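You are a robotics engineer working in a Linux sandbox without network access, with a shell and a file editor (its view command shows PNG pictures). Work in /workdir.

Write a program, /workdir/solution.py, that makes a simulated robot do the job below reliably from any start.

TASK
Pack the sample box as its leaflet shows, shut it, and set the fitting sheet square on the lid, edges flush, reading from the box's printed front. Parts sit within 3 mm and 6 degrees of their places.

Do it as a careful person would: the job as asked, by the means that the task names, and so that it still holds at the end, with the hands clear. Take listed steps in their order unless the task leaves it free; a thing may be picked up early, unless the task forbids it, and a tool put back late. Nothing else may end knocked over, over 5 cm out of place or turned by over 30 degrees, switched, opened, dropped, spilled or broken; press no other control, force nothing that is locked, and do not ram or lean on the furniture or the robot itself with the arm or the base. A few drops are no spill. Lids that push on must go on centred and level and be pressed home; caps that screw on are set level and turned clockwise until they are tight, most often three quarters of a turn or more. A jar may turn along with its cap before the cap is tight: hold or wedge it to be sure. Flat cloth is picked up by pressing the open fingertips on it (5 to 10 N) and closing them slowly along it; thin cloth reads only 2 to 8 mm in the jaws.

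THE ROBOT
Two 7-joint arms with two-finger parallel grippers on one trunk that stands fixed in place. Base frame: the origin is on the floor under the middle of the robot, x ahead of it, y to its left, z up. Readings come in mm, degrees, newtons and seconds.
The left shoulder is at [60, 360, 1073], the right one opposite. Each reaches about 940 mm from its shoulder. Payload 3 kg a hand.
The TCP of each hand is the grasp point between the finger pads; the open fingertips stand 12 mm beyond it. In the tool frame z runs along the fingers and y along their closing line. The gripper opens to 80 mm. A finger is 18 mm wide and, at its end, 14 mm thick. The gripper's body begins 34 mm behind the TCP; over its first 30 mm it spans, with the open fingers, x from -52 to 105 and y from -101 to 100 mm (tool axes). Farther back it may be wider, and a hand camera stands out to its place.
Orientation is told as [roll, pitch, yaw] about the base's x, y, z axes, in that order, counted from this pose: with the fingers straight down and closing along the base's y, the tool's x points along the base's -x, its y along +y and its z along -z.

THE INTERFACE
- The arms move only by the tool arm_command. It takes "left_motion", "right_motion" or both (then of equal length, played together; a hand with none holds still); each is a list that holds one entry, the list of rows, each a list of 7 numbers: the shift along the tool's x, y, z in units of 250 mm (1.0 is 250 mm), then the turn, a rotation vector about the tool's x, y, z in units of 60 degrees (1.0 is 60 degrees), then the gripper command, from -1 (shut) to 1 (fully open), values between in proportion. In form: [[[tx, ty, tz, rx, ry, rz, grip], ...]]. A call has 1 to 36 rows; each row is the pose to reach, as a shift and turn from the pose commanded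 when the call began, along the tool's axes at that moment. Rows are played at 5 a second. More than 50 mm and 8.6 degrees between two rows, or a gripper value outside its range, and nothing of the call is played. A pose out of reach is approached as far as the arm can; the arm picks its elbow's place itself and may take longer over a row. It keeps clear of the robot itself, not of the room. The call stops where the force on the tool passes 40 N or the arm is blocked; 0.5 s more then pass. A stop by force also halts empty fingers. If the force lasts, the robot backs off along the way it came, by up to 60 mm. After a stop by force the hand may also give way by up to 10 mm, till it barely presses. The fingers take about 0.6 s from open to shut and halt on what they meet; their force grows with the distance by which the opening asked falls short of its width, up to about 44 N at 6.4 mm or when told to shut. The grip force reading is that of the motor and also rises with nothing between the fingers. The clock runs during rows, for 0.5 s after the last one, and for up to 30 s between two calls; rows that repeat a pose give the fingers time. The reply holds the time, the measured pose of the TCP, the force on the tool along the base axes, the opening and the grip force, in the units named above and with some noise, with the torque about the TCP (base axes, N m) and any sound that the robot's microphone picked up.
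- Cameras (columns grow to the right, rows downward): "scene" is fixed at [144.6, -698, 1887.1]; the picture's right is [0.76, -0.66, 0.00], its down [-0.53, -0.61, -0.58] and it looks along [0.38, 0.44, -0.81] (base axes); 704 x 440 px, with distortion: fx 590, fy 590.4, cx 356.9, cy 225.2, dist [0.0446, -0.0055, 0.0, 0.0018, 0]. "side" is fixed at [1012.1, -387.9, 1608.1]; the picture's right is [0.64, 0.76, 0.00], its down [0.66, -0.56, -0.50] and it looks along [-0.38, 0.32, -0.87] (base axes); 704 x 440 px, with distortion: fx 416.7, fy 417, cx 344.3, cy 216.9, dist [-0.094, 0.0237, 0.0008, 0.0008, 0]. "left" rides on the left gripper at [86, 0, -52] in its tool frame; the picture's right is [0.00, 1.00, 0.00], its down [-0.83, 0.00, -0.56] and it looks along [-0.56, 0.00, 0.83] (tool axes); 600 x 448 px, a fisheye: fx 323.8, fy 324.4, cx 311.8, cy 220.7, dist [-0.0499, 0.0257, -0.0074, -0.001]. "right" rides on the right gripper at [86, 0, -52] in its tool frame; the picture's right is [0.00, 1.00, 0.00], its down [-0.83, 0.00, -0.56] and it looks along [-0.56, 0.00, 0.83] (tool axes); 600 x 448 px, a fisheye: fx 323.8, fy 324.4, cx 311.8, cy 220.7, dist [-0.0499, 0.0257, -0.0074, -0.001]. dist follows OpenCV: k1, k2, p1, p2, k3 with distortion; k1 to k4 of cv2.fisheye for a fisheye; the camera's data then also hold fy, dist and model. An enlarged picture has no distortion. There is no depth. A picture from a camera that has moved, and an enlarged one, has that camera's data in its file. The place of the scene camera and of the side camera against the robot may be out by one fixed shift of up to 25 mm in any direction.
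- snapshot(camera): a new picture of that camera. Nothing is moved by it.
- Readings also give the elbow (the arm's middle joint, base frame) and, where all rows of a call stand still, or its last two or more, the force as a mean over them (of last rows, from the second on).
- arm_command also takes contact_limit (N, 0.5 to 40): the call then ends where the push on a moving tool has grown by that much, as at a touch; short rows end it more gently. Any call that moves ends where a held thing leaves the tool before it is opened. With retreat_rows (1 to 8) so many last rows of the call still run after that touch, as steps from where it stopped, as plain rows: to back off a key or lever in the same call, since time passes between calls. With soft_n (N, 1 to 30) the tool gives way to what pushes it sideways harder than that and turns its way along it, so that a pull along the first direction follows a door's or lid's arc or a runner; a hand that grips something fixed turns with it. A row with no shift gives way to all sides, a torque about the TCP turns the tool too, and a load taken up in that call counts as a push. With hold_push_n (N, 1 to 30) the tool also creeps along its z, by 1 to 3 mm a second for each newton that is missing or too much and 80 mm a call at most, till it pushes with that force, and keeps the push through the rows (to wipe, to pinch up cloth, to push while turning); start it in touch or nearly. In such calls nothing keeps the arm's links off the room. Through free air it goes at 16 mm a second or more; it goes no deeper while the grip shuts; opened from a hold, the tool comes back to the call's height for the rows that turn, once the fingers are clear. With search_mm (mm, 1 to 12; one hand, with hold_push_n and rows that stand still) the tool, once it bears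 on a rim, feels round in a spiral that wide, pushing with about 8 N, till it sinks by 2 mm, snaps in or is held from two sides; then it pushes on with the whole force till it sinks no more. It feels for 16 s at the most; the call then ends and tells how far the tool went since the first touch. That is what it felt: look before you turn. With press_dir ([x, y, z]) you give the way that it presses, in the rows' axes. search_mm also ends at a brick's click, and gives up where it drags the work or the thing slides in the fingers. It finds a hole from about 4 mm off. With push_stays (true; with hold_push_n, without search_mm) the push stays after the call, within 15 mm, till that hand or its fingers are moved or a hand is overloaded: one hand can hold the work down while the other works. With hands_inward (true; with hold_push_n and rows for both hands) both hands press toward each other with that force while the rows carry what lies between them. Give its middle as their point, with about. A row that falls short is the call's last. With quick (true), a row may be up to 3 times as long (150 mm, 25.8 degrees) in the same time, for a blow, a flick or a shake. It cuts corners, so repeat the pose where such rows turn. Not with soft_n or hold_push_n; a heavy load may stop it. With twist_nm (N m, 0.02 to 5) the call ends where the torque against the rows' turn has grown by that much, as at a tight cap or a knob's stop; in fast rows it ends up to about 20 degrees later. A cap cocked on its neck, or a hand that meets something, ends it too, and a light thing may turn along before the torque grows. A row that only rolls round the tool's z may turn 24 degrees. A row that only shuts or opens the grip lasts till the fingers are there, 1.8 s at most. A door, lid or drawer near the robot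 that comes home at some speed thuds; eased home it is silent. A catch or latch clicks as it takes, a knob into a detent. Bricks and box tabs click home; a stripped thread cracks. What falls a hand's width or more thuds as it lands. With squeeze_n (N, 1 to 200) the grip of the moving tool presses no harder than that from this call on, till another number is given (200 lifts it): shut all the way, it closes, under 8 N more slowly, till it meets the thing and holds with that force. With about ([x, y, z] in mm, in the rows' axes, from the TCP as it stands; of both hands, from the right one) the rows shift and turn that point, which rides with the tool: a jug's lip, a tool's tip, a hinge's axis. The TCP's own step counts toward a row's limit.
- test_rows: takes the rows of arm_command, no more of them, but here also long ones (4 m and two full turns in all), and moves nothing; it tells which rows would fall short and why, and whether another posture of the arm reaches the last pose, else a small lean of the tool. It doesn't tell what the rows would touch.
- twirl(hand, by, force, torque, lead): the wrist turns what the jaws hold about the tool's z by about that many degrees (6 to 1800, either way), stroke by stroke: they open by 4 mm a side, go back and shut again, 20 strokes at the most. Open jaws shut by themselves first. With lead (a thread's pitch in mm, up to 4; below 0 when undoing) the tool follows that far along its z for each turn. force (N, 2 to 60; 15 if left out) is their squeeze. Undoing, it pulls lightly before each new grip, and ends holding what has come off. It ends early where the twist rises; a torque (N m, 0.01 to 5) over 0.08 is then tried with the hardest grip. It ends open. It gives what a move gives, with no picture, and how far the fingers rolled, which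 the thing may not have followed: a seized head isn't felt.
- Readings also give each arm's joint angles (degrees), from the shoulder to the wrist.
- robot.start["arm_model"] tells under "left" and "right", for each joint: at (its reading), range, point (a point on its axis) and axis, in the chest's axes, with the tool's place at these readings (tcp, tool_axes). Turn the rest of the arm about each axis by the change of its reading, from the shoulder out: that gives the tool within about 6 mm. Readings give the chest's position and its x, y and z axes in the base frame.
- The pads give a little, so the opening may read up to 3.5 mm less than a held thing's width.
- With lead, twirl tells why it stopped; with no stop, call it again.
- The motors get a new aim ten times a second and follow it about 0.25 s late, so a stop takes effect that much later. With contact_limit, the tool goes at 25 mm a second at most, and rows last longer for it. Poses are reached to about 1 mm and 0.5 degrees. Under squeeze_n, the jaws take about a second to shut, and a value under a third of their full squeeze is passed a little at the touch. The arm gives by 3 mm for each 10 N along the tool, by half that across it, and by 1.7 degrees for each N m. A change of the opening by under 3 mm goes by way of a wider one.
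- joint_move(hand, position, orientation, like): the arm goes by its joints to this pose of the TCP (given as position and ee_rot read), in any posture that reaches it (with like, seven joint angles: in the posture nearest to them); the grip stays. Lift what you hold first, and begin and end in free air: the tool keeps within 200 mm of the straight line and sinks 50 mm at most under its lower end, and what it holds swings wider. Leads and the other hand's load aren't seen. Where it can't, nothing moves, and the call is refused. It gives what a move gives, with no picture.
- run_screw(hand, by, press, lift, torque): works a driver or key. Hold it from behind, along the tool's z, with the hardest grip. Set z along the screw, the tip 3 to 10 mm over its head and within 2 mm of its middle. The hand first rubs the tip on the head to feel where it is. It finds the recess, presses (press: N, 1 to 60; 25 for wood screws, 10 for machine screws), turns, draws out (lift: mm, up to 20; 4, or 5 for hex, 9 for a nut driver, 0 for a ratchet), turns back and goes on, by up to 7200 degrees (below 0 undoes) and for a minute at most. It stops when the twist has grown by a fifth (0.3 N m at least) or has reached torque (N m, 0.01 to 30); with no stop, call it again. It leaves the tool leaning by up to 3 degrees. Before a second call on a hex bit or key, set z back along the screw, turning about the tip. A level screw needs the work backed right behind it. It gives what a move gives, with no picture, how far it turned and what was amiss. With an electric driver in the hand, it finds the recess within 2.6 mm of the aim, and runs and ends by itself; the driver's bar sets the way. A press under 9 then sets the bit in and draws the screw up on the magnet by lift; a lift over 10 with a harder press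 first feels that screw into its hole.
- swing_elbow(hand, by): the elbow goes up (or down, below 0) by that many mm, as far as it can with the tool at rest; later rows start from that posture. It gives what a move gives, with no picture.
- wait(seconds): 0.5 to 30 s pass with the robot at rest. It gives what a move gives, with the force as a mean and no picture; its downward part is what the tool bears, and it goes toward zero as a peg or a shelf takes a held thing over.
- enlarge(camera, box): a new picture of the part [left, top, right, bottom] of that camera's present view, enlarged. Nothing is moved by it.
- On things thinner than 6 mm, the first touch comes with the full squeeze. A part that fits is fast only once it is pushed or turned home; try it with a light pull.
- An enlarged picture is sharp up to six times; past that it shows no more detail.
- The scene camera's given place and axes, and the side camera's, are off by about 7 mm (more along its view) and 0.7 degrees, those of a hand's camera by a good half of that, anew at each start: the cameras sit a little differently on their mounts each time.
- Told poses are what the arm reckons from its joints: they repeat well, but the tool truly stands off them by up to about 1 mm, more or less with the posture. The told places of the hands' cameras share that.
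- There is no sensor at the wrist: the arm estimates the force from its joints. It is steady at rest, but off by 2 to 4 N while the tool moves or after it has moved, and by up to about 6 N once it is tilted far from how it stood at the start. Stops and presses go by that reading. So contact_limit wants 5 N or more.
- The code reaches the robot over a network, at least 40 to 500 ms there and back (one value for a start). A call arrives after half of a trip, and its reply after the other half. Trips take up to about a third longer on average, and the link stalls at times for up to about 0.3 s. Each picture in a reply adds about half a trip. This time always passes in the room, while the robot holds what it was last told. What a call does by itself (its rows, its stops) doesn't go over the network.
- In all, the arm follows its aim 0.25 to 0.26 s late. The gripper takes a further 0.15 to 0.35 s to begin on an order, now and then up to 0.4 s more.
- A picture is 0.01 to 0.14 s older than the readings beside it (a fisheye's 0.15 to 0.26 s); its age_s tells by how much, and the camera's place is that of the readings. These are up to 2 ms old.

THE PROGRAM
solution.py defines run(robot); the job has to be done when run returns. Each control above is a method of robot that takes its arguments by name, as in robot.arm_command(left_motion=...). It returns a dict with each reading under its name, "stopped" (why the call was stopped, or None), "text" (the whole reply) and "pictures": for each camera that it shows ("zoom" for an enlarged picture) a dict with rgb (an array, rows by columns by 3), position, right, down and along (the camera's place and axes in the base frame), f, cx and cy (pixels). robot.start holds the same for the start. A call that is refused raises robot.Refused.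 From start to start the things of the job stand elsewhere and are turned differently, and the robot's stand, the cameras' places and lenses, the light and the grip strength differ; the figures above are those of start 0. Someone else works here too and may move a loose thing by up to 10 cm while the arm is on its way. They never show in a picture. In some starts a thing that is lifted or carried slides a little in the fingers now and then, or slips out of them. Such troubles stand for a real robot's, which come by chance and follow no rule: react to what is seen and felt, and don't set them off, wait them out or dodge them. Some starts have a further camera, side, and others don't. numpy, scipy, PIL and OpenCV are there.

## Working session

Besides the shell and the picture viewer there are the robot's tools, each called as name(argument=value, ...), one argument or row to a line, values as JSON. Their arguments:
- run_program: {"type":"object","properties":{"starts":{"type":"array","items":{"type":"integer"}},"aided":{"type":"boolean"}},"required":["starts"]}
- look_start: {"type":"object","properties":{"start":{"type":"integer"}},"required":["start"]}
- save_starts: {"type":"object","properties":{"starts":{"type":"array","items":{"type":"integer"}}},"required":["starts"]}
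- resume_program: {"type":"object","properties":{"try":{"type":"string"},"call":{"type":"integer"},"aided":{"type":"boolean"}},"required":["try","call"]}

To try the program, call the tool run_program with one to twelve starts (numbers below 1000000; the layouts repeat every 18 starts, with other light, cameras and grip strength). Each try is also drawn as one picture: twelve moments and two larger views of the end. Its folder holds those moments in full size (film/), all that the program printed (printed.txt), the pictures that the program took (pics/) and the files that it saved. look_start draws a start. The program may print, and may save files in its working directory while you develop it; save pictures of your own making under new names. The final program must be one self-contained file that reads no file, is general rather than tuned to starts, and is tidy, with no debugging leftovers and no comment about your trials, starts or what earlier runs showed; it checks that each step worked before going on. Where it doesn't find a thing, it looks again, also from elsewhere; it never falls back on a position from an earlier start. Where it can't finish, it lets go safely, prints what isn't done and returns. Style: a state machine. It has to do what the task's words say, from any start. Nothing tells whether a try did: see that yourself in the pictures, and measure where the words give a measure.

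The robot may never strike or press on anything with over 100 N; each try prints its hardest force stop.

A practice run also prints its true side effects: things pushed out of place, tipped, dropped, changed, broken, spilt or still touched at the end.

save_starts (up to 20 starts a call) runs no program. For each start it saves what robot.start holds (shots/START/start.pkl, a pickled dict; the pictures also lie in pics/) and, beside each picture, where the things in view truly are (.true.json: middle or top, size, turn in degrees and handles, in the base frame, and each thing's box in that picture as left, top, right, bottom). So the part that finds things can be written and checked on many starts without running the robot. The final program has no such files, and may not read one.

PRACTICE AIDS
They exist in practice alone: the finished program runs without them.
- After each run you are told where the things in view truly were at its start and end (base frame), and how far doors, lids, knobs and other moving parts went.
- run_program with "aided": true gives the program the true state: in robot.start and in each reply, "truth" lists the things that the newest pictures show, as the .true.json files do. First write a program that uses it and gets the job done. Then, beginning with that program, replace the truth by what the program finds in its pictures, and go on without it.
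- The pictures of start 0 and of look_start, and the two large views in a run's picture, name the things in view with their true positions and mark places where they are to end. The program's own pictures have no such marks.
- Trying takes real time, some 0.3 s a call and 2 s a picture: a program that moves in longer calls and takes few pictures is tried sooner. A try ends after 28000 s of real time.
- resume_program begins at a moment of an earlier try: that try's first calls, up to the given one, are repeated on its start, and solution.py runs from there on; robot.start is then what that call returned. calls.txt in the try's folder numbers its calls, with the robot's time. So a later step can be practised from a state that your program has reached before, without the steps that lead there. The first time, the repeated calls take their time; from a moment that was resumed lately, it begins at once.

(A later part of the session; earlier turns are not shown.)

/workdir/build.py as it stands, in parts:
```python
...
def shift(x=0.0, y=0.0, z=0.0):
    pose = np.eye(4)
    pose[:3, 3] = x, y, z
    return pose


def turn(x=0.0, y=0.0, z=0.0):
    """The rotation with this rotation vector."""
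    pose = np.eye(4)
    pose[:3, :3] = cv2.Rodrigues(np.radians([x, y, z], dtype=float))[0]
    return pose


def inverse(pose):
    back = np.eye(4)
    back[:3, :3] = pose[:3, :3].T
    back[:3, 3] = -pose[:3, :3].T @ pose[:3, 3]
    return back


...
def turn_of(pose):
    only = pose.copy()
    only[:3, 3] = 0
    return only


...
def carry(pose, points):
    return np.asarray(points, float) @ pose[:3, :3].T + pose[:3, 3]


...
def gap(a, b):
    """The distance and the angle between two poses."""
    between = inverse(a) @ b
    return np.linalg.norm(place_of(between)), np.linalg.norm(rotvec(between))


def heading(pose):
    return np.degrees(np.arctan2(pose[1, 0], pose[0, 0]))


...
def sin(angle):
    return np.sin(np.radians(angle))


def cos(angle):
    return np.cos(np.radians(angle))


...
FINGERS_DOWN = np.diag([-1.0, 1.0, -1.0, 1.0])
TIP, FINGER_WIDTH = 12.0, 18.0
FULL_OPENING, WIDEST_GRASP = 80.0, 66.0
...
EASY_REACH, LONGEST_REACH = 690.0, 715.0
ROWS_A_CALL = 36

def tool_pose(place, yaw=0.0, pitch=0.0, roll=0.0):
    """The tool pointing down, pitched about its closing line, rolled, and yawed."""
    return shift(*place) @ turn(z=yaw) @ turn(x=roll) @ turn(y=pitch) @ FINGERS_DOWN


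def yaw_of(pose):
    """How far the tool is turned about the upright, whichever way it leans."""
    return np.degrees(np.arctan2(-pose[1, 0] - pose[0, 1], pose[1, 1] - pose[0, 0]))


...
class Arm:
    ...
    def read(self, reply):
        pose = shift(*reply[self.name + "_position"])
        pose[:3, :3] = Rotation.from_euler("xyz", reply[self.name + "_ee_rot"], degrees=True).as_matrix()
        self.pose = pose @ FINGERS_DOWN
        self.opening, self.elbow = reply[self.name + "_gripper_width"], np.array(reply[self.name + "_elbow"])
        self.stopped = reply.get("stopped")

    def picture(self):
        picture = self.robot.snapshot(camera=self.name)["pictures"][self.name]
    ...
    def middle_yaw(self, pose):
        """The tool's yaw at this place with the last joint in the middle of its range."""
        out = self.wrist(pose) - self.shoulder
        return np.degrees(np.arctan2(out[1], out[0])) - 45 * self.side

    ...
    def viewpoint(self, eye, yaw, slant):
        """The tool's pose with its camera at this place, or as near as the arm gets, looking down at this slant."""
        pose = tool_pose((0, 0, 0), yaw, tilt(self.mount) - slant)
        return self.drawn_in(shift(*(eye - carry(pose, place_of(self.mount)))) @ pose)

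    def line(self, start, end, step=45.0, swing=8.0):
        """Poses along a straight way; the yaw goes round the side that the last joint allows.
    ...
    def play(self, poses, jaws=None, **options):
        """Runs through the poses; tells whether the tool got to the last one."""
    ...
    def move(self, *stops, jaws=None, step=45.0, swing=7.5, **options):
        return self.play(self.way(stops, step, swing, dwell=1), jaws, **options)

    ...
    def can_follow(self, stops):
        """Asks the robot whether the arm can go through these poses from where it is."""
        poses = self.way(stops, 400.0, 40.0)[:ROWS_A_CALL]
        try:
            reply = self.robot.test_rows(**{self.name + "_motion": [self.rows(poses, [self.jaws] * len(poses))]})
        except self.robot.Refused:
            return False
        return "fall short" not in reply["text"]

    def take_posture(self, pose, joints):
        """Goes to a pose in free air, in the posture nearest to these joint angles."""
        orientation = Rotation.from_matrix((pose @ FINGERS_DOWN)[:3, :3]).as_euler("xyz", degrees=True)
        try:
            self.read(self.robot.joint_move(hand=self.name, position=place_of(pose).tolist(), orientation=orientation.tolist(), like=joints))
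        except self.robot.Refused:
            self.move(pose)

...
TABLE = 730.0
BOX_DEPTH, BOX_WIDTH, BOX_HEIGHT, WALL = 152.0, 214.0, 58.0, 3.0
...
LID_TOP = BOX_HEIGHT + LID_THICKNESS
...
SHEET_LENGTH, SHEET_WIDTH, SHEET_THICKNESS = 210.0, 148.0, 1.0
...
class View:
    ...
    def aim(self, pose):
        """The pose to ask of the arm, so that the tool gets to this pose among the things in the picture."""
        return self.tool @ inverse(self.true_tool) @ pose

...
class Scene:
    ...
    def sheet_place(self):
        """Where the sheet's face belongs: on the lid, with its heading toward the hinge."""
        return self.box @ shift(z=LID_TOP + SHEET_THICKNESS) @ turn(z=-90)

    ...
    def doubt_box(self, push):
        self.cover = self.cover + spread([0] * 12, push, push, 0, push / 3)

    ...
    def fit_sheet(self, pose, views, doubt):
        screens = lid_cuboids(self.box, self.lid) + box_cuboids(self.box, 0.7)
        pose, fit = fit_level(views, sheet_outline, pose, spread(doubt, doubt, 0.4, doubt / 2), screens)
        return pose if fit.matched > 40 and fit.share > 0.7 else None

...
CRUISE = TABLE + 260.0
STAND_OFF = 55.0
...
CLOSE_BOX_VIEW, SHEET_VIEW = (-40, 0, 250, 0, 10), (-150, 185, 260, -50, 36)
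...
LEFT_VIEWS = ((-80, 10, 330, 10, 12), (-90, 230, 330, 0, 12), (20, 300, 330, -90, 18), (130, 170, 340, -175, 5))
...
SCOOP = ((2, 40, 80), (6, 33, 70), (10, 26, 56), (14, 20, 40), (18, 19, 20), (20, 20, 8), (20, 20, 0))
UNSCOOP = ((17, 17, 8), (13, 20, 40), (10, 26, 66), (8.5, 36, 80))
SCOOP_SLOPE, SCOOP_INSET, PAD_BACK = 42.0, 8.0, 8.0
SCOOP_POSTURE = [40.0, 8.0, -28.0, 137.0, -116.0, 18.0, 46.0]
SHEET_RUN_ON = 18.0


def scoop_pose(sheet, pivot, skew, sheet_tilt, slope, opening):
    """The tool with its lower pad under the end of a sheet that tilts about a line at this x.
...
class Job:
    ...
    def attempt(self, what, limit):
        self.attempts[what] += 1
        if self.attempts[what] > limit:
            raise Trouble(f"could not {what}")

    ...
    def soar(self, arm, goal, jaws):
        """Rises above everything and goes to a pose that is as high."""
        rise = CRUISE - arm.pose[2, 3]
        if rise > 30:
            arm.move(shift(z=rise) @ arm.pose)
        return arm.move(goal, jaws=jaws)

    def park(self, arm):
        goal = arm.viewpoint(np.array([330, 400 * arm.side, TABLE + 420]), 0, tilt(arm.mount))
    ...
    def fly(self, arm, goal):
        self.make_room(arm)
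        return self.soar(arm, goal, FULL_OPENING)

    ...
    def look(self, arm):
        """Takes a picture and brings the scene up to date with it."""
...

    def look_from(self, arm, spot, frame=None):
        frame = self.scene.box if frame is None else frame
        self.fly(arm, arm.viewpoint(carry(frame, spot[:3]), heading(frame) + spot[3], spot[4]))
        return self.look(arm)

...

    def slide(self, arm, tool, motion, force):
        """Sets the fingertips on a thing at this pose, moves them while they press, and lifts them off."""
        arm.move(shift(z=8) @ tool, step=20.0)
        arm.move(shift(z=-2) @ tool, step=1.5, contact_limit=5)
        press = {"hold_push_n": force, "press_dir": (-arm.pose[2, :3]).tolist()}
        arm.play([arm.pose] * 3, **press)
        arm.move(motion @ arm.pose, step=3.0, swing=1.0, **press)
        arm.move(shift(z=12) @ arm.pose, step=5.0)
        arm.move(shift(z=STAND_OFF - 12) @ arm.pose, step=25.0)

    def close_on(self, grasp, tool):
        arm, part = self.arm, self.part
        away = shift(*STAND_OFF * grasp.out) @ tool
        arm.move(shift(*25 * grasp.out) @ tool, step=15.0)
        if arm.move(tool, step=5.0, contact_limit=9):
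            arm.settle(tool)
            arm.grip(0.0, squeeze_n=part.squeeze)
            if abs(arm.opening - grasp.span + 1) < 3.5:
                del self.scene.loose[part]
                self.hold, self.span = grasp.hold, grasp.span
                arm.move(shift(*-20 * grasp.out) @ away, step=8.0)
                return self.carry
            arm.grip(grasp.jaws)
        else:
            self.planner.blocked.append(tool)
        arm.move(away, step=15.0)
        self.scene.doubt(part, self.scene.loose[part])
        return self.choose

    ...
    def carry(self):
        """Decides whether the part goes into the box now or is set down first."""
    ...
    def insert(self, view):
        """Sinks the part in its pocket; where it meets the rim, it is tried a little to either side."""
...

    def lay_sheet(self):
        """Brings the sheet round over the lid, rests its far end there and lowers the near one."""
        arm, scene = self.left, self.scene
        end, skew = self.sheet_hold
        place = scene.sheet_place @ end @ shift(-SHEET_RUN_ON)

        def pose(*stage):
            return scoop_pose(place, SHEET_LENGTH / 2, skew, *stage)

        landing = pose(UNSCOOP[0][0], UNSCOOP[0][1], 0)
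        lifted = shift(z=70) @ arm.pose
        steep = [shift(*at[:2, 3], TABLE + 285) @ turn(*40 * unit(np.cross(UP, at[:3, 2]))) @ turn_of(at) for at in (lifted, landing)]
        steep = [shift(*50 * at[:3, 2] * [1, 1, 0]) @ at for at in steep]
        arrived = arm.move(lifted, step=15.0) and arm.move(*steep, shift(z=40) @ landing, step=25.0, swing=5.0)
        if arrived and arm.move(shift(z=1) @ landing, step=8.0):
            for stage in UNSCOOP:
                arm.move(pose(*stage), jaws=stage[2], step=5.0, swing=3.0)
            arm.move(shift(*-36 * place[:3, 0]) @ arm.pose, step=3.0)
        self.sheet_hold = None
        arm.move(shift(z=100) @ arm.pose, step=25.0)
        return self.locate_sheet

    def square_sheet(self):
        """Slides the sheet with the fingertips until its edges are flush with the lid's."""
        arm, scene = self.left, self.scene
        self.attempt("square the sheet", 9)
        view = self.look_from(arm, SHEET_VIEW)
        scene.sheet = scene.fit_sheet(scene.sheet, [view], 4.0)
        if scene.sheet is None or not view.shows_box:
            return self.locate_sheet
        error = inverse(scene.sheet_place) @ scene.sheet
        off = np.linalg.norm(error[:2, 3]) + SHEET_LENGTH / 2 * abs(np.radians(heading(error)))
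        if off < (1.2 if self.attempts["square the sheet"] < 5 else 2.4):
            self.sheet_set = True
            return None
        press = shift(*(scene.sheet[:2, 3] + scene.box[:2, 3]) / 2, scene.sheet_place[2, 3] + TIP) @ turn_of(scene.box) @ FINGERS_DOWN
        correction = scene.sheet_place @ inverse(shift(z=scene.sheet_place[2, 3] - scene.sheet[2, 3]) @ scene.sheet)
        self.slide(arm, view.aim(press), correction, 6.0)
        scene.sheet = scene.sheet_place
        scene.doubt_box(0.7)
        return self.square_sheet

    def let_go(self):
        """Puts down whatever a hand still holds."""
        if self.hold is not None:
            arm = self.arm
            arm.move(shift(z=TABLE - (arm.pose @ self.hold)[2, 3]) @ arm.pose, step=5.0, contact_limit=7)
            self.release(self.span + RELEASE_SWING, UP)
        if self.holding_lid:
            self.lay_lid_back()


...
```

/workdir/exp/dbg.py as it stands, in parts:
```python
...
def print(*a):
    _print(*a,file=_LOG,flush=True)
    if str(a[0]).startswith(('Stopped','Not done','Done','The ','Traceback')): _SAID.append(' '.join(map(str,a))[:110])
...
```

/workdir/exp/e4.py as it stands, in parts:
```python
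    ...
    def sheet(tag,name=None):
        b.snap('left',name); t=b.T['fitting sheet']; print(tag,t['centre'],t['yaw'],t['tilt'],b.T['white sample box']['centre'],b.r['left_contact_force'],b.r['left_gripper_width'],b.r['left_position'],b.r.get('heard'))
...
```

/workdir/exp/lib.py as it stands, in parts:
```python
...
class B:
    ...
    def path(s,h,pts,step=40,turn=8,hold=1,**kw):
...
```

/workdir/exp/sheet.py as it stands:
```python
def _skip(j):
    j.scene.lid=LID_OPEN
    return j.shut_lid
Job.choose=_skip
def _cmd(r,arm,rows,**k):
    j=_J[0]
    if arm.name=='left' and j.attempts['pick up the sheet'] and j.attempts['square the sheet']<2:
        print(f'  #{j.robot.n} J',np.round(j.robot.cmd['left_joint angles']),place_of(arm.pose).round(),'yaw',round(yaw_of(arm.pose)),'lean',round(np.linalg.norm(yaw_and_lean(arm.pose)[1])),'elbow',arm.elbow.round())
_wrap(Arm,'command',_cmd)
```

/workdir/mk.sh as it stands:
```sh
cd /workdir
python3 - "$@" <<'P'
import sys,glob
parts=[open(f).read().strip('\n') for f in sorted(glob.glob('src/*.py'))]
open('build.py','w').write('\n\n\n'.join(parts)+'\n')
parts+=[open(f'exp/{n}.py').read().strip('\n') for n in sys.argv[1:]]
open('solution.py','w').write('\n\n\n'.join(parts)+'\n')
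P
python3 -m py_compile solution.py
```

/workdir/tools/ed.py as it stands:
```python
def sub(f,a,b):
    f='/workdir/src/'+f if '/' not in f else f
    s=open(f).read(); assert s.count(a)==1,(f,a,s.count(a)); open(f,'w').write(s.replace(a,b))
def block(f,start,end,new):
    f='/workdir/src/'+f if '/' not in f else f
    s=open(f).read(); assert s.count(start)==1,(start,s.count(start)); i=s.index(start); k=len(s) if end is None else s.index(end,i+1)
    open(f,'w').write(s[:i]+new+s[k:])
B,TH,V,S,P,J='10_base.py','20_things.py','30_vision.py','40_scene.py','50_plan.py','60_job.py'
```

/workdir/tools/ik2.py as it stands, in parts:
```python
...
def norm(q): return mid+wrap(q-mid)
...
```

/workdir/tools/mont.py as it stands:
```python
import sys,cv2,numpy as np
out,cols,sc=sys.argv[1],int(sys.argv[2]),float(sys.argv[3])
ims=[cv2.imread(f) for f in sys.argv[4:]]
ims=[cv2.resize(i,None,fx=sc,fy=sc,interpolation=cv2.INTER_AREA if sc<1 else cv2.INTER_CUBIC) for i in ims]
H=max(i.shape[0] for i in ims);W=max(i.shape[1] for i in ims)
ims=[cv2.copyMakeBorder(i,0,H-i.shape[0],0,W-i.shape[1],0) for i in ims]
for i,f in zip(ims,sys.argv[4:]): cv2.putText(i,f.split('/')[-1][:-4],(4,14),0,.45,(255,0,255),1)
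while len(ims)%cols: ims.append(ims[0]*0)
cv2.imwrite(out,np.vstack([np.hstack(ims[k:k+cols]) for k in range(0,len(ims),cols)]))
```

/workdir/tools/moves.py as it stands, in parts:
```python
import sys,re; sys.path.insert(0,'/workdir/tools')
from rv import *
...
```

```bash
cd /workdir; grep -h "STOP" runs/033_start4/log.txt | head -3; grep -h "left the\|leaves\|no longer" runs/033_start4/calls.txt | head -3; sed -n 136,140p runs/033_start4/calls.txt | cut -c1-300; grep -n "square_sheet" -A2 runs/033_start4/log.txt runs/033_start5/log.txt runs/033_start17/log.txt runs/034_start10/log.txt| grep sheet.*v | cut -c1-120 | head -0; grep -h "v[0-9]* sheet \[-\?[0-9 ]\{1,3\}\." runs/033_start{4,5,7,17}/log.txt runs/034_start10/log.txt | cut -c1-80; rm -f /tmp/a.png; python3 tools/mont.py /tmp/a.png 3 1 runs/034_start10/v053.png runs/034_start10/v074.png runs/034_start10/v076.png
```

```text
  #138 STOP in row 6 (right hand): the held thing left the tool; the commanded 
  #278 STOP in row 8 (left hand): the force on the tool changed by as much as w
  #322 STOP in row 8 (left hand): the force on the tool changed by as much as w
136 246.8 s arm_command
137 248.2 s arm_command
138 250.2 s arm_command
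139 251.8 s arm_command
140 253.4 s arm_command
   v022 sheet [-216.22   65.33  -25.51] [ 0.    0.   97.56]
   v286 sheet [-221.37   56.4   -25.58] [ 0.    0.   99.14]
   v291 sheet [-220.71   57.39  -25.03] [ 0.    0.   99.15]
   v318 sheet [-2.88  0.51 -0.22] [  0.     0.   179.35]
   v320 sheet [-3.27  0.56 -0.51] [ 0.    0.   -0.44]
   v329 sheet [-0.63  0.56 -0.1 ] [ 0.    0.   -0.13]
   v022 sheet [-221.08   32.24  -25.22] [ -0.    -0.   -97.99]
   v323 sheet [-227.52   25.62  -25.56] [ -0.    -0.   -97.64]
   v328 sheet [-227.14   26.27  -25.1 ] [ 0.    0.   82.43]
   v355 sheet [-0.03  1.28  0.38] [  -0.     -0.   -179.95]
   v357 sheet [-0.9   0.85  0.56] [0.   0.   0.11]
   v366 sheet [-0.81  1.28  0.41] [0.   0.   0.12]
   v375 sheet [-0.37  0.73  0.54] [0.   0.   0.18]
   v022 sheet [-232.55  158.47  -25.69] [ -0.    -0.   -98.18]
   v264 sheet [-233.62  163.66  -25.54] [ -0.    -0.   -98.91]
   v269 sheet [-234.03  164.61  -25.27] [ 0.    0.   81.15]
   v296 sheet [-5.46 -1.4   0.17] [  -0.     -0.   -179.91]
   v298 sheet [-6.23 -0.24  0.08] [0.   0.   0.23]
   v307 sheet [-0.73  0.97  0.05] [0.   0.   0.09]
   v316 sheet [-0.57  0.79  0.04] [0.   0.   0.09]
   v022 sheet [-226.91  110.63  -25.56] [ 0.    0.   92.64]
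   v320 sheet [-235.4   101.05  -25.54] [ 0.    0.   94.42]
   v325 sheet [-235.59  101.95  -25.44] [ 0.    0.   94.44]
   v352 sheet [-6.47  2.74  0.19] [  -0.     -0.   -179.92]
   v354 sheet [-6.96  2.12  0.6 ] [0.   0.   0.12]
   v363 sheet [-1.69  1.6   0.  ] [0.   0.   0.08]
   v372 sheet [-0.95  1.01 -0.07] [0.   0.   0.14]
   v381 sheet [-0.34  0.6   0.02] [0.   0.   0.18]
   v022 sheet [-234.26   64.56  -25.66] [  -0.     -0.   -117.87]
   v048 sheet [-242.64   61.89  -25.35] [  -0.     -0.   -116.43]
   v053 sheet [-242.4    61.25  -25.95] [ 0.    0.   63.36]
   v074 sheet [-27.13   6.24   0.87] [  -0.     -0.   -176.42]
   v076 sheet [-32.66   4.26   1.79] [0.   0.   3.24]
   v085 sheet [-8.51  2.12  1.05] [0.   0.   1.99]
   v094 sheet [-4.08  1.56  0.87] [0.   0.   1.58]
   v103 sheet [-1.28  0.63  1.06] [0.   0.   0.92]
   v112 sheet [-0.44  0.4   1.06] [0.   0.   0.47]
```

View /tmp/a.png

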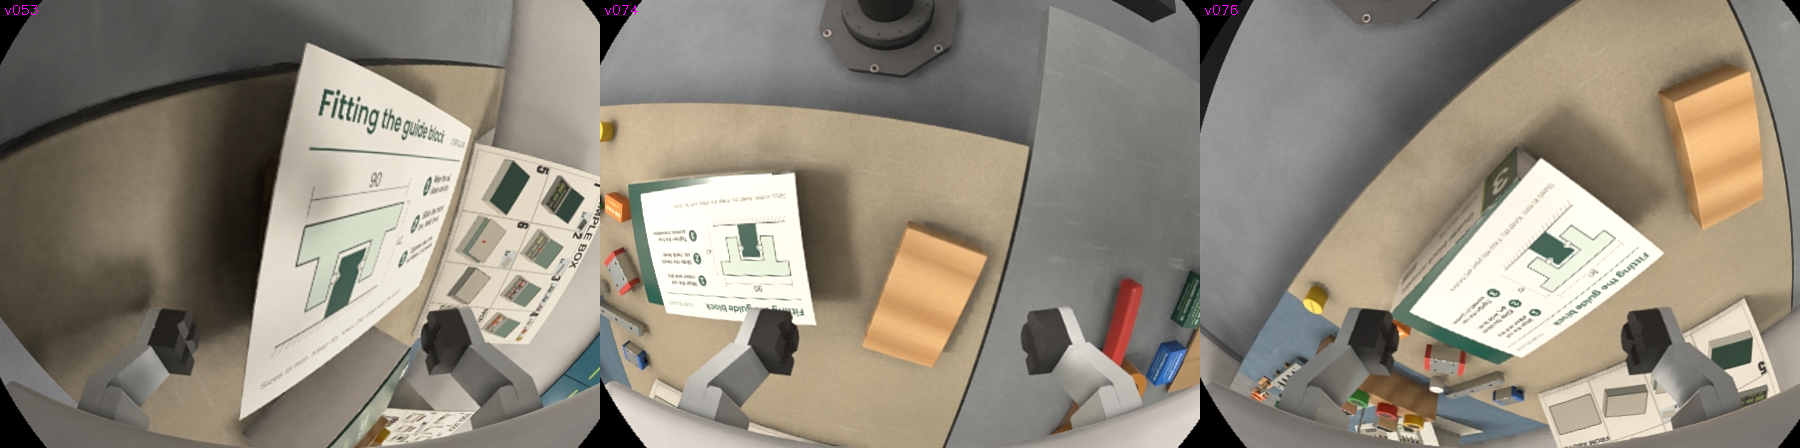

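```bash
cd /workdir; cp -r src /tmp/src_c9b; cat > /tmp/e.py <<'E'
import sys; sys.path.insert(0,'/workdir/tools')
from ed import *
sub(J,'''UNSCOOP = ((17, 17, 8), (13, 20, 40), (10, 26, 66), (8.5, 36, 80))
''','')
sub(J,'''SHEET_RUN_ON = 18.0
''','')
sub(B,"ROWS_A_CALL = 36","HOME_POSTURE = [0.0, 20.0, 0.0, 120.0, 0.0, 45.0, 0.0]\nROWS_A_CALL = 36")
sub(B,'''        except self.robot.Refused:
            self.move(pose)
''','''        except self.robot.Refused:
            return self.move(pose)
        return not self.stopped
''')
sub(J,'''        return arm.move(goal, jaws=jaws)

    def park''','''        return arm.move(goal, jaws=jaws) or not arm.stopped and arm.take_posture(goal, HOME_POSTURE)

    def park''')
sub(J,'''"""Rises above everything and goes to a pose that is as high."""''','''"""Rises above everything and goes to a pose that is as high, by the joints if the straight way ends at a limit."""''')
block(J,"    def lay_sheet(self):","    def let_go(",'''    def lay_sheet(self):
        """Lays the sheet across the lid as it lay on its rest, and draws the finger out from under its near end."""
        arm, scene = self.left, self.scene
        self.attempt("lay the sheet on the lid", 5)
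        end, skew = self.sheet_hold
        box, across = scene.box, scene.box @ shift(-5, 0, LID_TOP + SHEET_THICKNESS)

        def pose(*stage):
            return scoop_pose(across, BOX_DEPTH / 2 + 5, skew, *stage)

        above = shift(z=45) @ pose(*SCOOP[-1])
        arrived = arm.move(shift(z=above[2, 3] - arm.pose[2, 3]) @ arm.pose, step=15.0) and arm.move(above, step=20.0, swing=4.0)
        if arrived:
            self.look(arm)
            arrived = gap(box, scene.box)[0] < 8 and arm.move(pose(*SCOOP[-1]), step=5.0, contact_limit=9)
        if arrived:
            for stage in SCOOP[-2::-1]:
                arm.move(pose(*stage), jaws=stage[2], step=5.0, swing=3.0)
            arm.move(*(shift(z=-3) @ shift(*-back * box[:3, 0]) @ pose(0, SCOOP_SLOPE, FULL_OPENING) for back in (0, 35)), step=6.0)
            scene.sheet = across @ end
        elif arm.lost_hold:
            print("The sheet slipped out of the fingers.")
        else:
            return self.lay_sheet
        self.sheet_hold = None
        arm.move(shift(z=CRUISE - arm.pose[2, 3]) @ arm.pose, step=25.0)
        arm.take_posture(self.viewpoint(arm, SHEET_VIEW), HOME_POSTURE)
        return self.square_sheet if arrived else self.locate_sheet

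    def square_sheet(self):
        """Turns and slides the sheet under the open fingertips until its edges are flush with the lid's."""
        arm, scene = self.left, self.scene
        self.attempt("square the sheet", 10)
        view = self.look_from(arm, SHEET_VIEW)
        scene.sheet = scene.fit_sheet(scene.sheet, [view], 6.0)
        if scene.sheet is None or not view.shows_box:
            return self.locate_sheet
        error = inverse(scene.sheet_place) @ scene.sheet
        off = np.linalg.norm(error[:2, 3]) + SHEET_LENGTH / 2 * abs(np.radians(heading(error)))
        if off < (1.2 if self.attempts["square the sheet"] < 6 else 2.4):
            self.sheet_set = True
            return None
        middle = shift(*(scene.sheet[:2, 3] + scene.box[:2, 3]) / 2, scene.sheet_place[2, 3] + TIP)
        press = middle @ tool_pose((0, 0, 0), arm.middle_yaw(middle @ FINGERS_DOWN) + heading(error) / 2)
        correction = scene.sheet_place @ inverse(shift(z=scene.sheet_place[2, 3] - scene.sheet[2, 3]) @ scene.sheet)
        arm.move(shift(z=STAND_OFF) @ press)
        self.slide(arm, view.aim(press), correction, 6.0)
        scene.sheet = scene.sheet_place
        scene.doubt_box(0.7)
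        return self.square_sheet

''')
sub(J,'''    def look_from(self, arm, spot, frame=None):
        frame = self.scene.box if frame is None else frame
        self.fly(arm, arm.viewpoint(carry(frame, spot[:3]), heading(frame) + spot[3], spot[4]))
''','''    def viewpoint(self, arm, spot, frame=None):
        frame = self.scene.box if frame is None else frame
        return arm.viewpoint(carry(frame, spot[:3]), heading(frame) + spot[3], spot[4])

    def look_from(self, arm, spot, frame=None):
        self.fly(arm, self.viewpoint(arm, spot, frame))
''')
sub(J,"step=3.0, swing=1.0, **press","step=3.0, swing=2.5, **press")
sub(B,'''        self.stopped = reply.get("stopped")
''','''        self.stopped = reply.get("stopped")
        self.lost_hold = "left the tool" in (self.stopped or "")
''')
E
python3 /tmp/e.py; sed -i 's/square the sheet.\]<2/square the sheet'"'"']<2/' exp/sheet.py; sh mk.sh dbg sheet
```

```text
(no output)
```

run_program(
  starts=[10,17],
  aided=true,
)

```text
start 10: the program ran to its end; ended at 292 s after 166 calls; force stops 0; side effects: none; picture: runs/035_start10/film.png
truly, at the start (base frame, mm): white sample box middle [596.0, -53.0, 759.0], turned -79.0 degrees; sample rail middle [791.0, -312.0, 740.0], turned -91.0 degrees; large show block middle [691.0, -271.0, 743.0], turned -142.0 degrees; medium show block middle [866.0, -290.0, 741.0], turned -96.0 degrees; small show block middle [597.0, -349.0, 740.0], turned 125.0 degrees; yellow grease pot middle [477.0, -316.0, 744.0], turned -56.0 degrees; white cap pot middle [744.0, -357.0, 743.0], turned -140.0 degrees; orange seal pack middle [585.0, -265.0, 742.0], turned -101.0 degrees; fitting sheet middle [615.0, 190.0, 765.0], turned -17.0 degrees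; blue camera head middle [572.0, -438.0, 779.0], turned -90.0 degrees; sample box lid middle [739.0, -25.0, 827.0], turned to 150.0 degrees (shut 0.0, open 150.0); sheet rest middle [615.0, 190.0, 747.0], turned -101.0 degrees; green magnet head middle [634.0, -438.0, 781.0], turned -90.0 degrees; red probe head middle [696.0, -438.0, 775.0], turned -90.0 degrees; tool block middle [665.0, -438.0, 763.0], turned -90.0 degrees; dock post middle [645.0, -528.0, 775.0], turned -94.0 degrees
truly, at the end (base frame, mm): white sample box middle [594.0, -59.0, 759.0], turned -81.0 degrees; sample rail middle [791.0, -312.0, 740.0], turned -91.0 degrees; large show block middle [691.0, -271.0, 743.0], turned -142.0 degrees; medium show block middle [866.0, -290.0, 741.0], turned -96.0 degrees; small show block middle [597.0, -349.0, 740.0], turned 125.0 degrees; yellow grease pot middle [477.0, -316.0, 744.0], turned -56.0 degrees; white cap pot middle [744.0, -357.0, 743.0], turned -140.0 degrees; orange seal pack middle [585.0, -265.0, 742.0], turned -101.0 degrees; fitting sheet middle [597.0, -46.0, 791.0], turned -24.0 degrees; blue camera head middle [572.0, -438.0, 779.0], turned -90.0 degrees; green magnet head middle [634.0, -438.0, 781.0], turned -90.0 degrees; red probe head middle [696.0, -438.0, 775.0], turned -90.0 degrees; dock post middle [645.0, -528.0, 775.0], turned -94.0 degrees; tool block middle [665.0, -438.0, 763.0], turned -90.0 degrees
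truly, parts that move: sample box lid turns from 0 (shut) to 150 (open) degrees: 150 at the start, -0 to 150 on the way, -0 at the end
Stopped: could not square the sheet | Not done: pack the rail, pack the small block, pack the medium block, pack the large block, pack the white pot

start 17: the program ran to its end; ended at 293 s after 162 calls; force stops 0; side effects: none; picture: runs/035_start17/film.png
truly, at the start (base frame, mm): white sample box middle [611.0, 85.0, 759.0], turned -88.0 degrees; sample rail middle [787.0, 6.0, 740.0], turned 20.0 degrees; large show block middle [486.0, 14.0, 743.0], turned 82.0 degrees; medium show block middle [718.0, -114.0, 741.0], turned -32.0 degrees; small show block middle [621.0, -136.0, 740.0], turned 39.0 degrees; yellow grease pot middle [490.0, -92.0, 744.0], turned -91.0 degrees; white cap pot middle [497.0, -195.0, 743.0], turned -63.0 degrees; orange seal pack middle [564.0, -86.0, 742.0], turned -89.0 degrees; fitting sheet middle [716.0, 315.0, 765.0], turned 4.0 degrees; blue camera head middle [572.0, -288.0, 779.0], turned -90.0 degrees; green magnet head middle [634.0, -288.0, 781.0], turned -90.0 degrees; red probe head middle [696.0, -288.0, 775.0], turned -90.0 degrees; tool block middle [665.0, -288.0, 763.0], turned -90.0 degrees; dock post middle [645.0, -378.0, 775.0], turned -94.0 degrees; yellow nozzle head middle [758.0, -288.0, 776.0], turned -90.0 degrees; dock post middle [745.0, -378.0, 775.0], turned -85.0 degrees
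truly, at the end (base frame, mm): white sample box middle [610.0, 80.0, 759.0], turned -90.0 degrees; sample rail middle [787.0, 6.0, 740.0], turned 20.0 degrees; large show block middle [486.0, 14.0, 743.0], turned 82.0 degrees; medium show block middle [718.0, -114.0, 741.0], turned -32.0 degrees; small show block middle [621.0, -136.0, 740.0], turned 39.0 degrees; yellow grease pot middle [490.0, -92.0, 744.0], turned -91.0 degrees; white cap pot middle [497.0, -195.0, 743.0], turned -63.0 degrees; orange seal pack middle [564.0, -86.0, 742.0], turned -89.0 degrees; fitting sheet middle [621.0, 80.0, 791.0], turned -32.0 degrees; blue camera head middle [572.0, -288.0, 779.0], turned -90.0 degrees; green magnet head middle [634.0, -288.0, 781.0], turned -90.0 degrees; dock post middle [645.0, -378.0, 775.0], turned -94.0 degrees; red probe head middle [696.0, -288.0, 775.0], turned -90.0 degrees; dock beam middle [560.0, -598.0, 747.0], turned -90.0 degrees; tool block middle [665.0, -288.0, 763.0], turned -90.0 degrees; beam rest middle [560.0, -598.0, 736.0], turned -90.0 degrees
truly, parts that move: sample box lid turns from 0 (shut) to 150 (open) degrees: 150 at the start, -0 to 150 on the way, -0 at the end
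Stopped: could not square the sheet | Not done: pack the rail, pack the small block, pack the medium block, pack the large block, pack the white pot
```

```bash
cd /workdir; for s in 10 17; do sed -n '/lay_sheet/,$p' runs/035_start$s/log.txt | cut -c1-130 | head -50; done
```

```text
#65 t=118 lay_sheet 
  #66 J [  46.    9.  -18.  151. -146.   52.   74.] [533. 194. 894.] yaw -95 lean 71 elbow [ 168.  288. 1373.]
  #67 J [ 62.  37.  -2. 105. -78.  74.  44.] [515. -92. 893.] yaw -68 lean 71 elbow [ 183.  135. 1275.]
  #69 J [ 62.  43.  -2. 102. -79.  73.  47.] [515. -93. 849.] yaw -68 lean 71 elbow [ 192.  119. 1249.]
  #70 J [ 62.  42.  -2. 103. -79.  73.  47.] [516. -93. 852.] yaw -68 lean 71 elbow [ 191.  121. 1253.]
  #71 J [ 62.  42.  -2. 103. -79.  74.  48.] [516. -92. 853.] yaw -67 lean 72 elbow [ 191.  119. 1251.]
  #72 J [ 62.  42.  -2. 102. -79.  73.  48.] [516. -92. 849.] yaw -66 lean 71 elbow [ 192.  120. 1251.]
  #73 J [ 59.  41.  -0. 104. -77.  67.  48.] [517. -90. 843.] yaw -65 lean 64 elbow [ 199.  131. 1259.]
  #74 J [ 55.  40.   1. 105. -74.  61.  46.] [522. -86. 834.] yaw -64 lean 57 elbow [ 210.  142. 1265.]
  #75 J [ 52.  39.   2. 105. -71.  55.  44.] [525. -84. 822.] yaw -63 lean 50 elbow [ 222.  152. 1266.]
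  #76 J [ 52.  38.   4. 108. -70.  54.  47.] [492. -89. 811.] yaw -63 lean 48 elbow [ 214.  151. 1271.]
  #77 J [ 51.  18.   7. 112. -60.  62.  31.] [492. -88. 990.] yaw -63 lean 48 elbow [ 165.  217. 1347.]
   posture left [21.7, 7.0, 15.2, 131.6, -2.5, 40.0, -2.2]
#78 t=141 square_sheet 
  #79 J [ 21.   2.  16. 130.  -1.  47.  -4.] [483.  42. 990.] yaw -41 lean 2 elbow [ 135.  307. 1386.]
  #80 J [ 22.   7.  15. 132.  -3.  40.  -2.] [482.  42. 940.] yaw -40 lean 2 elbow [ 161.  297. 1377.]
   v081 sheet [-2.84 10.66 -0.09] [ 0.    0.   89.78]
  #82 J [ 25.  39.  15.  96. -13.  47.   8.] [599. -57. 860.] yaw -38 lean 0 elbow [ 288.  231. 1269.]
  #83 J [ 26.  44.  14.  95. -14.  42.   8.] [599. -57. 811.] yaw -38 lean 0 elbow [ 300.  223. 1246.]
  #84 STOP in row 8 (left hand): the force on the tool changed by as much as w
  #84 J [ 26.  45.  14.  95. -14.  42.   8.] [598. -56. 803.] yaw -38 lean 0 elbow [ 303.  221. 1242.]
  #84 short left [1.81 0.25] joints [25.8, 44.6, 13.5, 94.9, -14.1, 42.4, 8.0] F [0.2, 2.1, 2.2] w 80.1
  #85 J [ 26.  45.  13.  95. -14.  42.   8.] [598. -56. 803.] yaw -38 lean 0 elbow [ 303.  221. 1242.]
  #86 J [ 12.  48.  29.  96. -31.  45. -72.] [591. -54. 804.] yaw -127 lean 0 elbow [ 327.  261. 1233.]
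  #87 J [ 12.  48.  29.  96. -31.  45. -72.] [591. -53. 804.] yaw -128 lean 0 elbow [ 327.  261. 1233.]
  #88 J [ 12.  46.  30.  96. -30.  45. -72.] [592. -52. 813.] yaw -128 lean 0 elbow [ 324.  264. 1239.]
  #89 J [ 10.  42.  32.  97. -28.  49. -74.] [592. -52. 856.] yaw -128 lean 0 elbow [ 312.  271. 1261.]
#89 t=161 square_sheet 
   v092 sheet None
#92 t=166 locate_sheet 
   v095 no box
   v097 sheet None
   v097 sheet None
   v097 sheet None
   v097 sheet None
   v097 sheet [-4.25 18.48 -0.03] [ -0.    -0.   -97.36]
#97 t=172 square_sheet 
   v099 sheet [-5.38 17.73  0.26] [ 0.    0.   82.38]
#106 t=191 square_sheet 
   v109 sheet None
#109 t=196 locate_sheet 
   v112 no box
   v114 sheet None
   v114 sheet None
   v114 sheet None
   v114 sheet None
   v114 sheet [-4.77 16.36  0.46] [  -0.     -0.   -102.06]
#114 t=202 square_sheet 
   v116 sheet [-5.28 14.9   0.53] [ 0.    0.   77.75]
  #119 STOP in row 9 (left hand): the force on the tool changed by as much as w
#61 t=116 lay_sheet 
  #62 J [  32.   19.  -19.  135. -142.   45.   74.] [640. 295. 893.] yaw -77 lean 70 elbow [ 225.  290. 1346.]
  #63 J [  50.   18.   -5.  136. -110.   58.   60.] [527.  65. 894.] yaw -81 lean 70 elbow [ 178.  230. 1348.]
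  #65 J [  50.   25.   -4.  134. -112.   59.   66.] [527.  66. 849.] yaw -81 lean 70 elbow [ 199.  204. 1324.]
  #66 J [  50.   24.   -5.  134. -112.   59.   66.] [528.  66. 852.] yaw -82 lean 70 elbow [ 198.  207. 1326.]
  #67 J [  50.   25.   -4.  134. -112.   60.   66.] [528.  66. 852.] yaw -81 lean 72 elbow [ 198.  204. 1324.]
  #68 J [  50.   25.   -4.  134. -113.   59.   67.] [529.  66. 850.] yaw -80 lean 70 elbow [ 200.  206. 1325.]
  #69 J [  47.   24.   -4.  133. -111.   52.   65.] [530.  68. 843.] yaw -79 lean 64 elbow [ 204.  214. 1328.]
  #70 J [  44.   24.   -4.  131. -109.   44.   62.] [534.  69. 834.] yaw -78 lean 57 elbow [ 211.  222. 1327.]
  #71 J [  41.   26.   -5.  129. -106.   36.   58.] [540.  71. 822.] yaw -78 lean 50 elbow [ 223.  227. 1323.]
  #72 J [  43.   24.   -5.  133. -106.   35.   60.] [506.  71. 812.] yaw -78 lean 48 elbow [ 213.  225. 1328.]
  #73 J [ 42.  -2.  -4. 140. -81.  35.  28.] [506.  71. 990.] yaw -78 lean 48 elbow [ 117.  317. 1392.]
   posture left [32.7, 0.2, -13.2, 140.2, 1.3, 38.2, -31.1]
#74 t=141 square_sheet 
  #75 J [ 32.  -5. -13. 138.  -1.  46. -30.] [517. 198. 990.] yaw -50 lean 2 elbow [ 113.  348. 1395.]
  #76 J [ 32.   0. -13. 140.   2.  38. -32.] [517. 198. 941.] yaw -50 lean 2 elbow [ 139.  332. 1389.]
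   v077 sheet [-2.74 13.04  0.04] [ 0.    0.   89.54]
  #78 J [ 36.  30. -10. 111.   8.  40.  -5.] [616.  81. 859.] yaw -27 lean 0 elbow [ 251.  237. 1308.]
  #79 J [ 35.  35.  -9. 111.   9.  35.  -6.] [617.  82. 813.] yaw -27 lean 0 elbow [ 269.  227. 1286.]
  #80 STOP in row 8 (left hand): the force on the tool changed by as much as w
  #80 J [ 36.  36. -10. 110.  10.  35.  -7.] [617.  81. 804.] yaw -27 lean 0 elbow [ 271.  222. 1281.]
  #80 short left [2.22 0.15] joints [36.3, 36.0, -9.9, 110.1, 10.2, 34.6, -7.0] F [-1.1, 1.8, 0.1] w 80.0
  #81 J [ 36.  36. -10. 110.  10.  34.  -7.] [618.  81. 804.] yaw -27 lean 0 elbow [ 271.  222. 1280.]
  #82 J [ 18.  35.   9. 113.  -9.  33. -84.] [608.  87. 804.] yaw -116 lean 0 elbow [ 291.  273. 1287.]
  #83 J [ 18.  35.   9. 112.  -9.  33. -84.] [608.  87. 804.] yaw -116 lean 0 elbow [ 291.  273. 1287.]
  #84 J [ 18.  34.   9. 113.  -9.  35. -84.] [608.  86. 814.] yaw -116 lean 0 elbow [ 288.  275. 1291.]
  #85 J [ 17.  29.  10. 113.  -8.  39. -85.] [608.  86. 857.] yaw -116 lean 0 elbow [ 269.  283. 1312.]
#85 t=161 square_sheet 
   v088 sheet None
#88 t=165 locate_sheet 
   v091 no box
   v093 sheet None
   v093 sheet None
   v093 sheet None
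   v093 sheet None
   v093 sheet [ 2.46 10.09  0.24] [ -0.    -0.   -96.36]
#93 t=172 square_sheet 
   v095 sheet [ 1.83 10.48  0.41] [ 0.    0.   83.67]
  #98 STOP in row 8 (left hand): the force on the tool changed by as much as w
  #98 short left [2.49 0.32] joints [21.4, 35.5, 5.4, 110.6, -5.4, 33.8, 0.3] F [-0.9, 0.7, 0.9] w 80.0
#102 t=192 square_sheet 
   v105 sheet None
#105 t=196 locate_sheet 
   v108 no box
   v110 sheet None
   v110 sheet None
   v110 sheet None
   v110 sheet None
   v110 sheet [ 0.41 11.09  0.37] [  -0.     -0.   -105.71]
#110 t=202 square_sheet 
```

```bash
cd /workdir; cat > /tmp/e.py <<'E'
import sys; sys.path.insert(0,'/workdir/tools')
from ed import *
sub(J,'''        """Sets the fingertips on a thing at this pose, moves them while they press, and lifts them off."""
''','''        """Sets the fingertips on a thing at this pose, moves them while they press, and lifts them off.

        A thing turns under them only while it slides, so they go round small loops as they turn.
        """
''')
sub(J,'''        arm.move(motion @ arm.pose, step=3.0, swing=2.5, **press)
''','''        loops = int(abs(heading(motion)) / 8 + 0.94)
        way = arm.line(arm.pose, motion @ arm.pose, 3.0, abs(heading(motion)) / (14 * loops) if loops else 1.0)
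        angles = np.linspace(0, 360 * loops, len(way) + 1)[1:]
        arm.play([shift(6 * cos(angle) - 6, 6 * sin(angle)) @ pose for angle, pose in zip(angles, way)], **press)
''')
E
python3 /tmp/e.py; sed -i 's/square the sheet.\]<2/square the sheet'"'"']<1/' exp/sheet.py; sh mk.sh dbg sheet; grep -o '"[a-z]*": *"[^"]*"' runs/035_start10/v081.json | head -0
```

```text
(no output)
```

resume_program(
  try="035_start10",
  call=0,
  aided=true,
)

```text
refused: call: 1 to 166 in that try
```

```bash
cd /workdir; ls -d runs/036*; sed -n '/square_sheet/,$p' runs/036*/log.txt | cut -c1-130 | head -50
```

```text
ls: cannot access 'runs/036*': No such file or directory
sed: can't read runs/036*/log.txt: No such file or directory
```

run_program(
  starts=[10],
  aided=true,
)

```text
start 10: the program ran to its end; ended at 346 s after 178 calls; force stops 0; side effects: none; picture: runs/036_start10/film.png
truly, at the start (base frame, mm): white sample box middle [596.0, -53.0, 759.0], turned -79.0 degrees; sample rail middle [791.0, -312.0, 740.0], turned -91.0 degrees; large show block middle [691.0, -271.0, 743.0], turned -142.0 degrees; medium show block middle [866.0, -290.0, 741.0], turned -96.0 degrees; small show block middle [597.0, -349.0, 740.0], turned 125.0 degrees; yellow grease pot middle [477.0, -316.0, 744.0], turned -56.0 degrees; white cap pot middle [744.0, -357.0, 743.0], turned -140.0 degrees; orange seal pack middle [585.0, -265.0, 742.0], turned -101.0 degrees; fitting sheet middle [615.0, 190.0, 765.0], turned -17.0 degrees; blue camera head middle [572.0, -438.0, 779.0], turned -90.0 degrees; sample box lid middle [739.0, -25.0, 827.0], turned to 150.0 degrees (shut 0.0, open 150.0); sheet rest middle [615.0, 190.0, 747.0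], turned -101.0 degrees; green magnet head middle [634.0, -438.0, 781.0], turned -90.0 degrees; red probe head middle [696.0, -438.0, 775.0], turned -90.0 degrees; tool block middle [665.0, -438.0, 763.0], turned -90.0 degrees; dock post middle [645.0, -528.0, 775.0], turned -94.0 degrees
truly, at the end (base frame, mm): white sample box middle [609.0, -87.0, 759.0], turned -84.0 degrees; sample rail middle [791.0, -312.0, 740.0], turned -91.0 degrees; large show block middle [691.0, -271.0, 743.0], turned -142.0 degrees; medium show block middle [866.0, -290.0, 741.0], turned -96.0 degrees; small show block middle [597.0, -349.0, 740.0], turned 125.0 degrees; yellow grease pot middle [477.0, -316.0, 744.0], turned -56.0 degrees; white cap pot middle [744.0, -357.0, 743.0], turned -140.0 degrees; orange seal pack middle [585.0, -265.0, 742.0], turned -101.0 degrees; fitting sheet middle [610.0, -83.0, 791.0], turned -83.0 degrees; blue camera head middle [572.0, -438.0, 779.0], turned -90.0 degrees; green magnet head middle [634.0, -438.0, 781.0], turned -90.0 degrees; red probe head middle [696.0, -438.0, 775.0], turned -90.0 degrees; dock post middle [645.0, -528.0, 775.0], turned -94.0 degrees; tool block middle [665.0, -438.0, 763.0], turned -90.0 degrees
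truly, parts that move: sample box lid turns from 0 (shut) to 150 (open) degrees: 150 at the start, -0 to 150 on the way, -0 at the end
Stopped: could not square the sheet | Not done: pack the rail, pack the small block, pack the medium block, pack the large block, pack the white pot
```

```bash
cd /workdir; ls -d runs/036*; sed -n '/square_sheet/,$p' runs/036*/log.txt | cut -c1-130 | head -50
```

```text
runs/036_start10
#78 t=142 square_sheet 
   v081 sheet None
#81 t=144 locate_sheet 
   v084 no box
   v086 sheet None
   v086 sheet None
   v086 sheet None
   v086 sheet None
   v086 sheet [-4.01 18.65  0.55] [ 0.    0.   89.95]
#86 t=150 square_sheet 
   v088 sheet [-4.07 16.76  0.68] [ 0.    0.   89.84]
  #91 STOP in row 8 (left hand): the force on the tool changed by as much as w
  #91 short left [1.53 0.21] joints [25.2, 44.9, 14.0, 94.5, -14.8, 42.5, 8.5] F [-0.3, -1.4, 1.6] w 80.1
#99 t=199 square_sheet 
   v102 no box
   v102 sheet None
#102 t=203 locate_sheet 
   v105 no box
   v107 no box
   v107 sheet [11.4   3.86  0.5 ] [  -0.     -0.   -138.03]
#107 t=210 square_sheet 
   v109 sheet [ 0.93 -4.45  0.55] [ 0.    0.   43.79]
  #112 STOP in row 9 (left hand): the force on the tool changed by as much as w
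  #112 short left [1.83 0.33] joints [17.9, 48.3, 24.2, 91.8, -25.6, 45.3, -8.2] F [1.2, 1.1, 0.9] w 80.1
#118 t=241 square_sheet 
   v121 sheet None
#121 t=245 locate_sheet 
   v124 no box
   v126 no box
   v126 sheet [-1.65  2.54  1.27] [  -0.     -0.   -161.27]
#126 t=251 square_sheet 
   v128 sheet [-2.44 -0.47  1.07] [ 0.    0.   18.62]
  #131 STOP in row 9 (left hand): the force on the tool changed by as much as w
  #131 short left [2.54 0.26] joints [14.7, 50.1, 28.3, 90.4, -29.6, 47.2, -19.1] F [0.8, -1.5, 2.2] w 80.1
#136 t=273 square_sheet 
   v139 sheet [-2.98 -2.74  0.12] [0.  0.  8.9]
  #142 STOP in row 7 (left hand): the force on the tool changed by as much as w
  #142 short left [2.26 0.22] joints [14.1, 50.6, 29.4, 90.3, -31.0, 47.2, -23.4] F [1.4, 0.9, 0.0] w 80.1
#146 t=292 square_sheet 
   v149 sheet [-4.06 -2.13  0.21] [0.   0.   3.99]
  #152 STOP in row 8 (left hand): the force on the tool changed by as much as w
  #152 short left [1.85 0.12] joints [14.2, 51.2, 29.6, 89.1, -31.1, 48.0, -25.8] F [-0.4, 1.3, 0.2] w 80.1
#156 t=309 square_sheet 
   v159 sheet [-4.66 -2.15 -0.03] [0.   0.   2.32]
  #162 STOP in row 8 (left hand): the force on the tool changed by as much as w
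  #162 short left [1.74 0.33] joints [14.7, 51.8, 29.5, 88.2, -31.1, 48.1, -26.8] F [1.0, 0.6, 1.2] w 80.1
#166 t=325 square_sheet 
   v169 sheet [-1.33 -1.21 -0.11] [0.   0.   1.06]
#176 t=342 square_sheet 
Stopped: could not square the sheet
```

```bash
cd /workdir; cat > /tmp/e.py <<'E'
import sys; sys.path.insert(0,'/workdir/tools')
from ed import *
sub(J,'''SCOOP_SLOPE, SCOOP_INSET''','''UNSCOOP = ((17, 17, 8), (13, 20, 40), (10, 26, 66), (8.5, 36, 80))
SCOOP_SLOPE, SCOOP_INSET''')
sub(J,'''18.0, 46.0]
''','''18.0, 46.0]
SHEET_RUN_ON = 15.0  # by this much the sheet runs on over the lid as it is let go
''')
block(J,"    def lay_sheet(self):","    def square_sheet(",'''    def lay_sheet(self):
        """Brings the sheet round over the lid, rests its far end there and lowers the near one.

        It is turned while it hangs straight down, which keeps the wrist clear of its limits.
        """
        arm, scene = self.left, self.scene
        self.attempt("lay the sheet on the lid", 4)
        end, skew = self.sheet_hold
        box, place = scene.box, scene.sheet_place @ end @ shift(-SHEET_RUN_ON)
        landing = scoop_pose(place, SHEET_LENGTH / 2, skew, *UNSCOOP[0][:2], 0)
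        lifted, above = (shift(z=max(TABLE + 220 - at[2, 3], 0)) @ at for at in (arm.pose, landing))
        hanging = [tool_pose((*carry(at, (0, 0, 100))[:2], TABLE + 320), yaw_of(at)) for at in (lifted, landing)]
        arrived = arm.move(lifted, step=15.0) and arm.move(*hanging, above, step=25.0, swing=5.0)
        if arrived:
            self.look(arm)
            arrived = gap(box, scene.box)[0] < 6 and arm.move(shift(z=20) @ landing, step=15.0) and arm.move(shift(z=1) @ landing, step=8.0)
        if arrived:
            for stage in UNSCOOP:
                arm.move(scoop_pose(place, SHEET_LENGTH / 2, skew, *stage), jaws=stage[2], step=5.0, swing=3.0)
            arm.move(shift(*-36 * place[:3, 0]) @ arm.pose, step=3.0)
        elif arm.lost_hold:
            print("The sheet slipped out of the fingers.")
        else:
            return self.lay_sheet
        self.sheet_hold = None
        arm.move(shift(z=CRUISE - arm.pose[2, 3]) @ arm.pose, step=25.0)
        arm.take_posture(self.viewpoint(arm, LEFT_VIEWS[0]), HOME_POSTURE)
        return self.locate_sheet

''')
block(J,"    def slide(self","    def close_on(",'''    def slide(self, arm, tool, motion, force):
        """Sets the fingertips on a thing at this pose, moves them while they press, and lifts them off.

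        A thing turns under them only while it slides, so they go round small loops as they turn.
        """
        arm.move(shift(z=8) @ tool, step=20.0)
        arm.move(shift(z=-2) @ tool, step=1.5, contact_limit=5)
        press = {"hold_push_n": force, "press_dir": (-arm.pose[2, :3]).tolist()}
        arm.play([arm.pose] * 3, **press)
        loops = int(abs(heading(motion)) / 8 + 0.8)
        way = arm.line(arm.pose, motion @ arm.pose, 3.0, abs(heading(motion)) / (14 * loops) if loops else 1.0)
        angles = np.linspace(0, 360 * loops, len(way) + 1)[1:]
        arm.play([shift(6 * cos(angle) - 6, 6 * sin(angle)) @ pose for angle, pose in zip(angles, way)], **press)
        arm.move(shift(z=12) @ arm.pose, step=5.0)
        arm.move(shift(z=STAND_OFF - 12) @ arm.pose, step=25.0)

''')
block(J,"        middle = shift(*(scene.sheet[:2, 3]","        scene.sheet = scene.sheet_place\n",'''        spin, middle = np.clip(-1.5 * heading(error), -120, 120), shift(*scene.sheet[:2, 3], scene.sheet_place[2, 3] + TIP)
        press = middle @ tool_pose((0, 0, 0), arm.middle_yaw(middle @ FINGERS_DOWN) - spin / 2)
        goal = shift(*scene.sheet_place[:2, 3], middle[2, 3]) @ turn(z=spin) @ turn_of(press)
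        arm.move(shift(z=STAND_OFF) @ press)
        self.slide(arm, view.aim(press), goal @ inverse(press), 6.0)
''')
E
python3 /tmp/e.py; sh mk.sh dbg sheet
```

```text
(no output)
```

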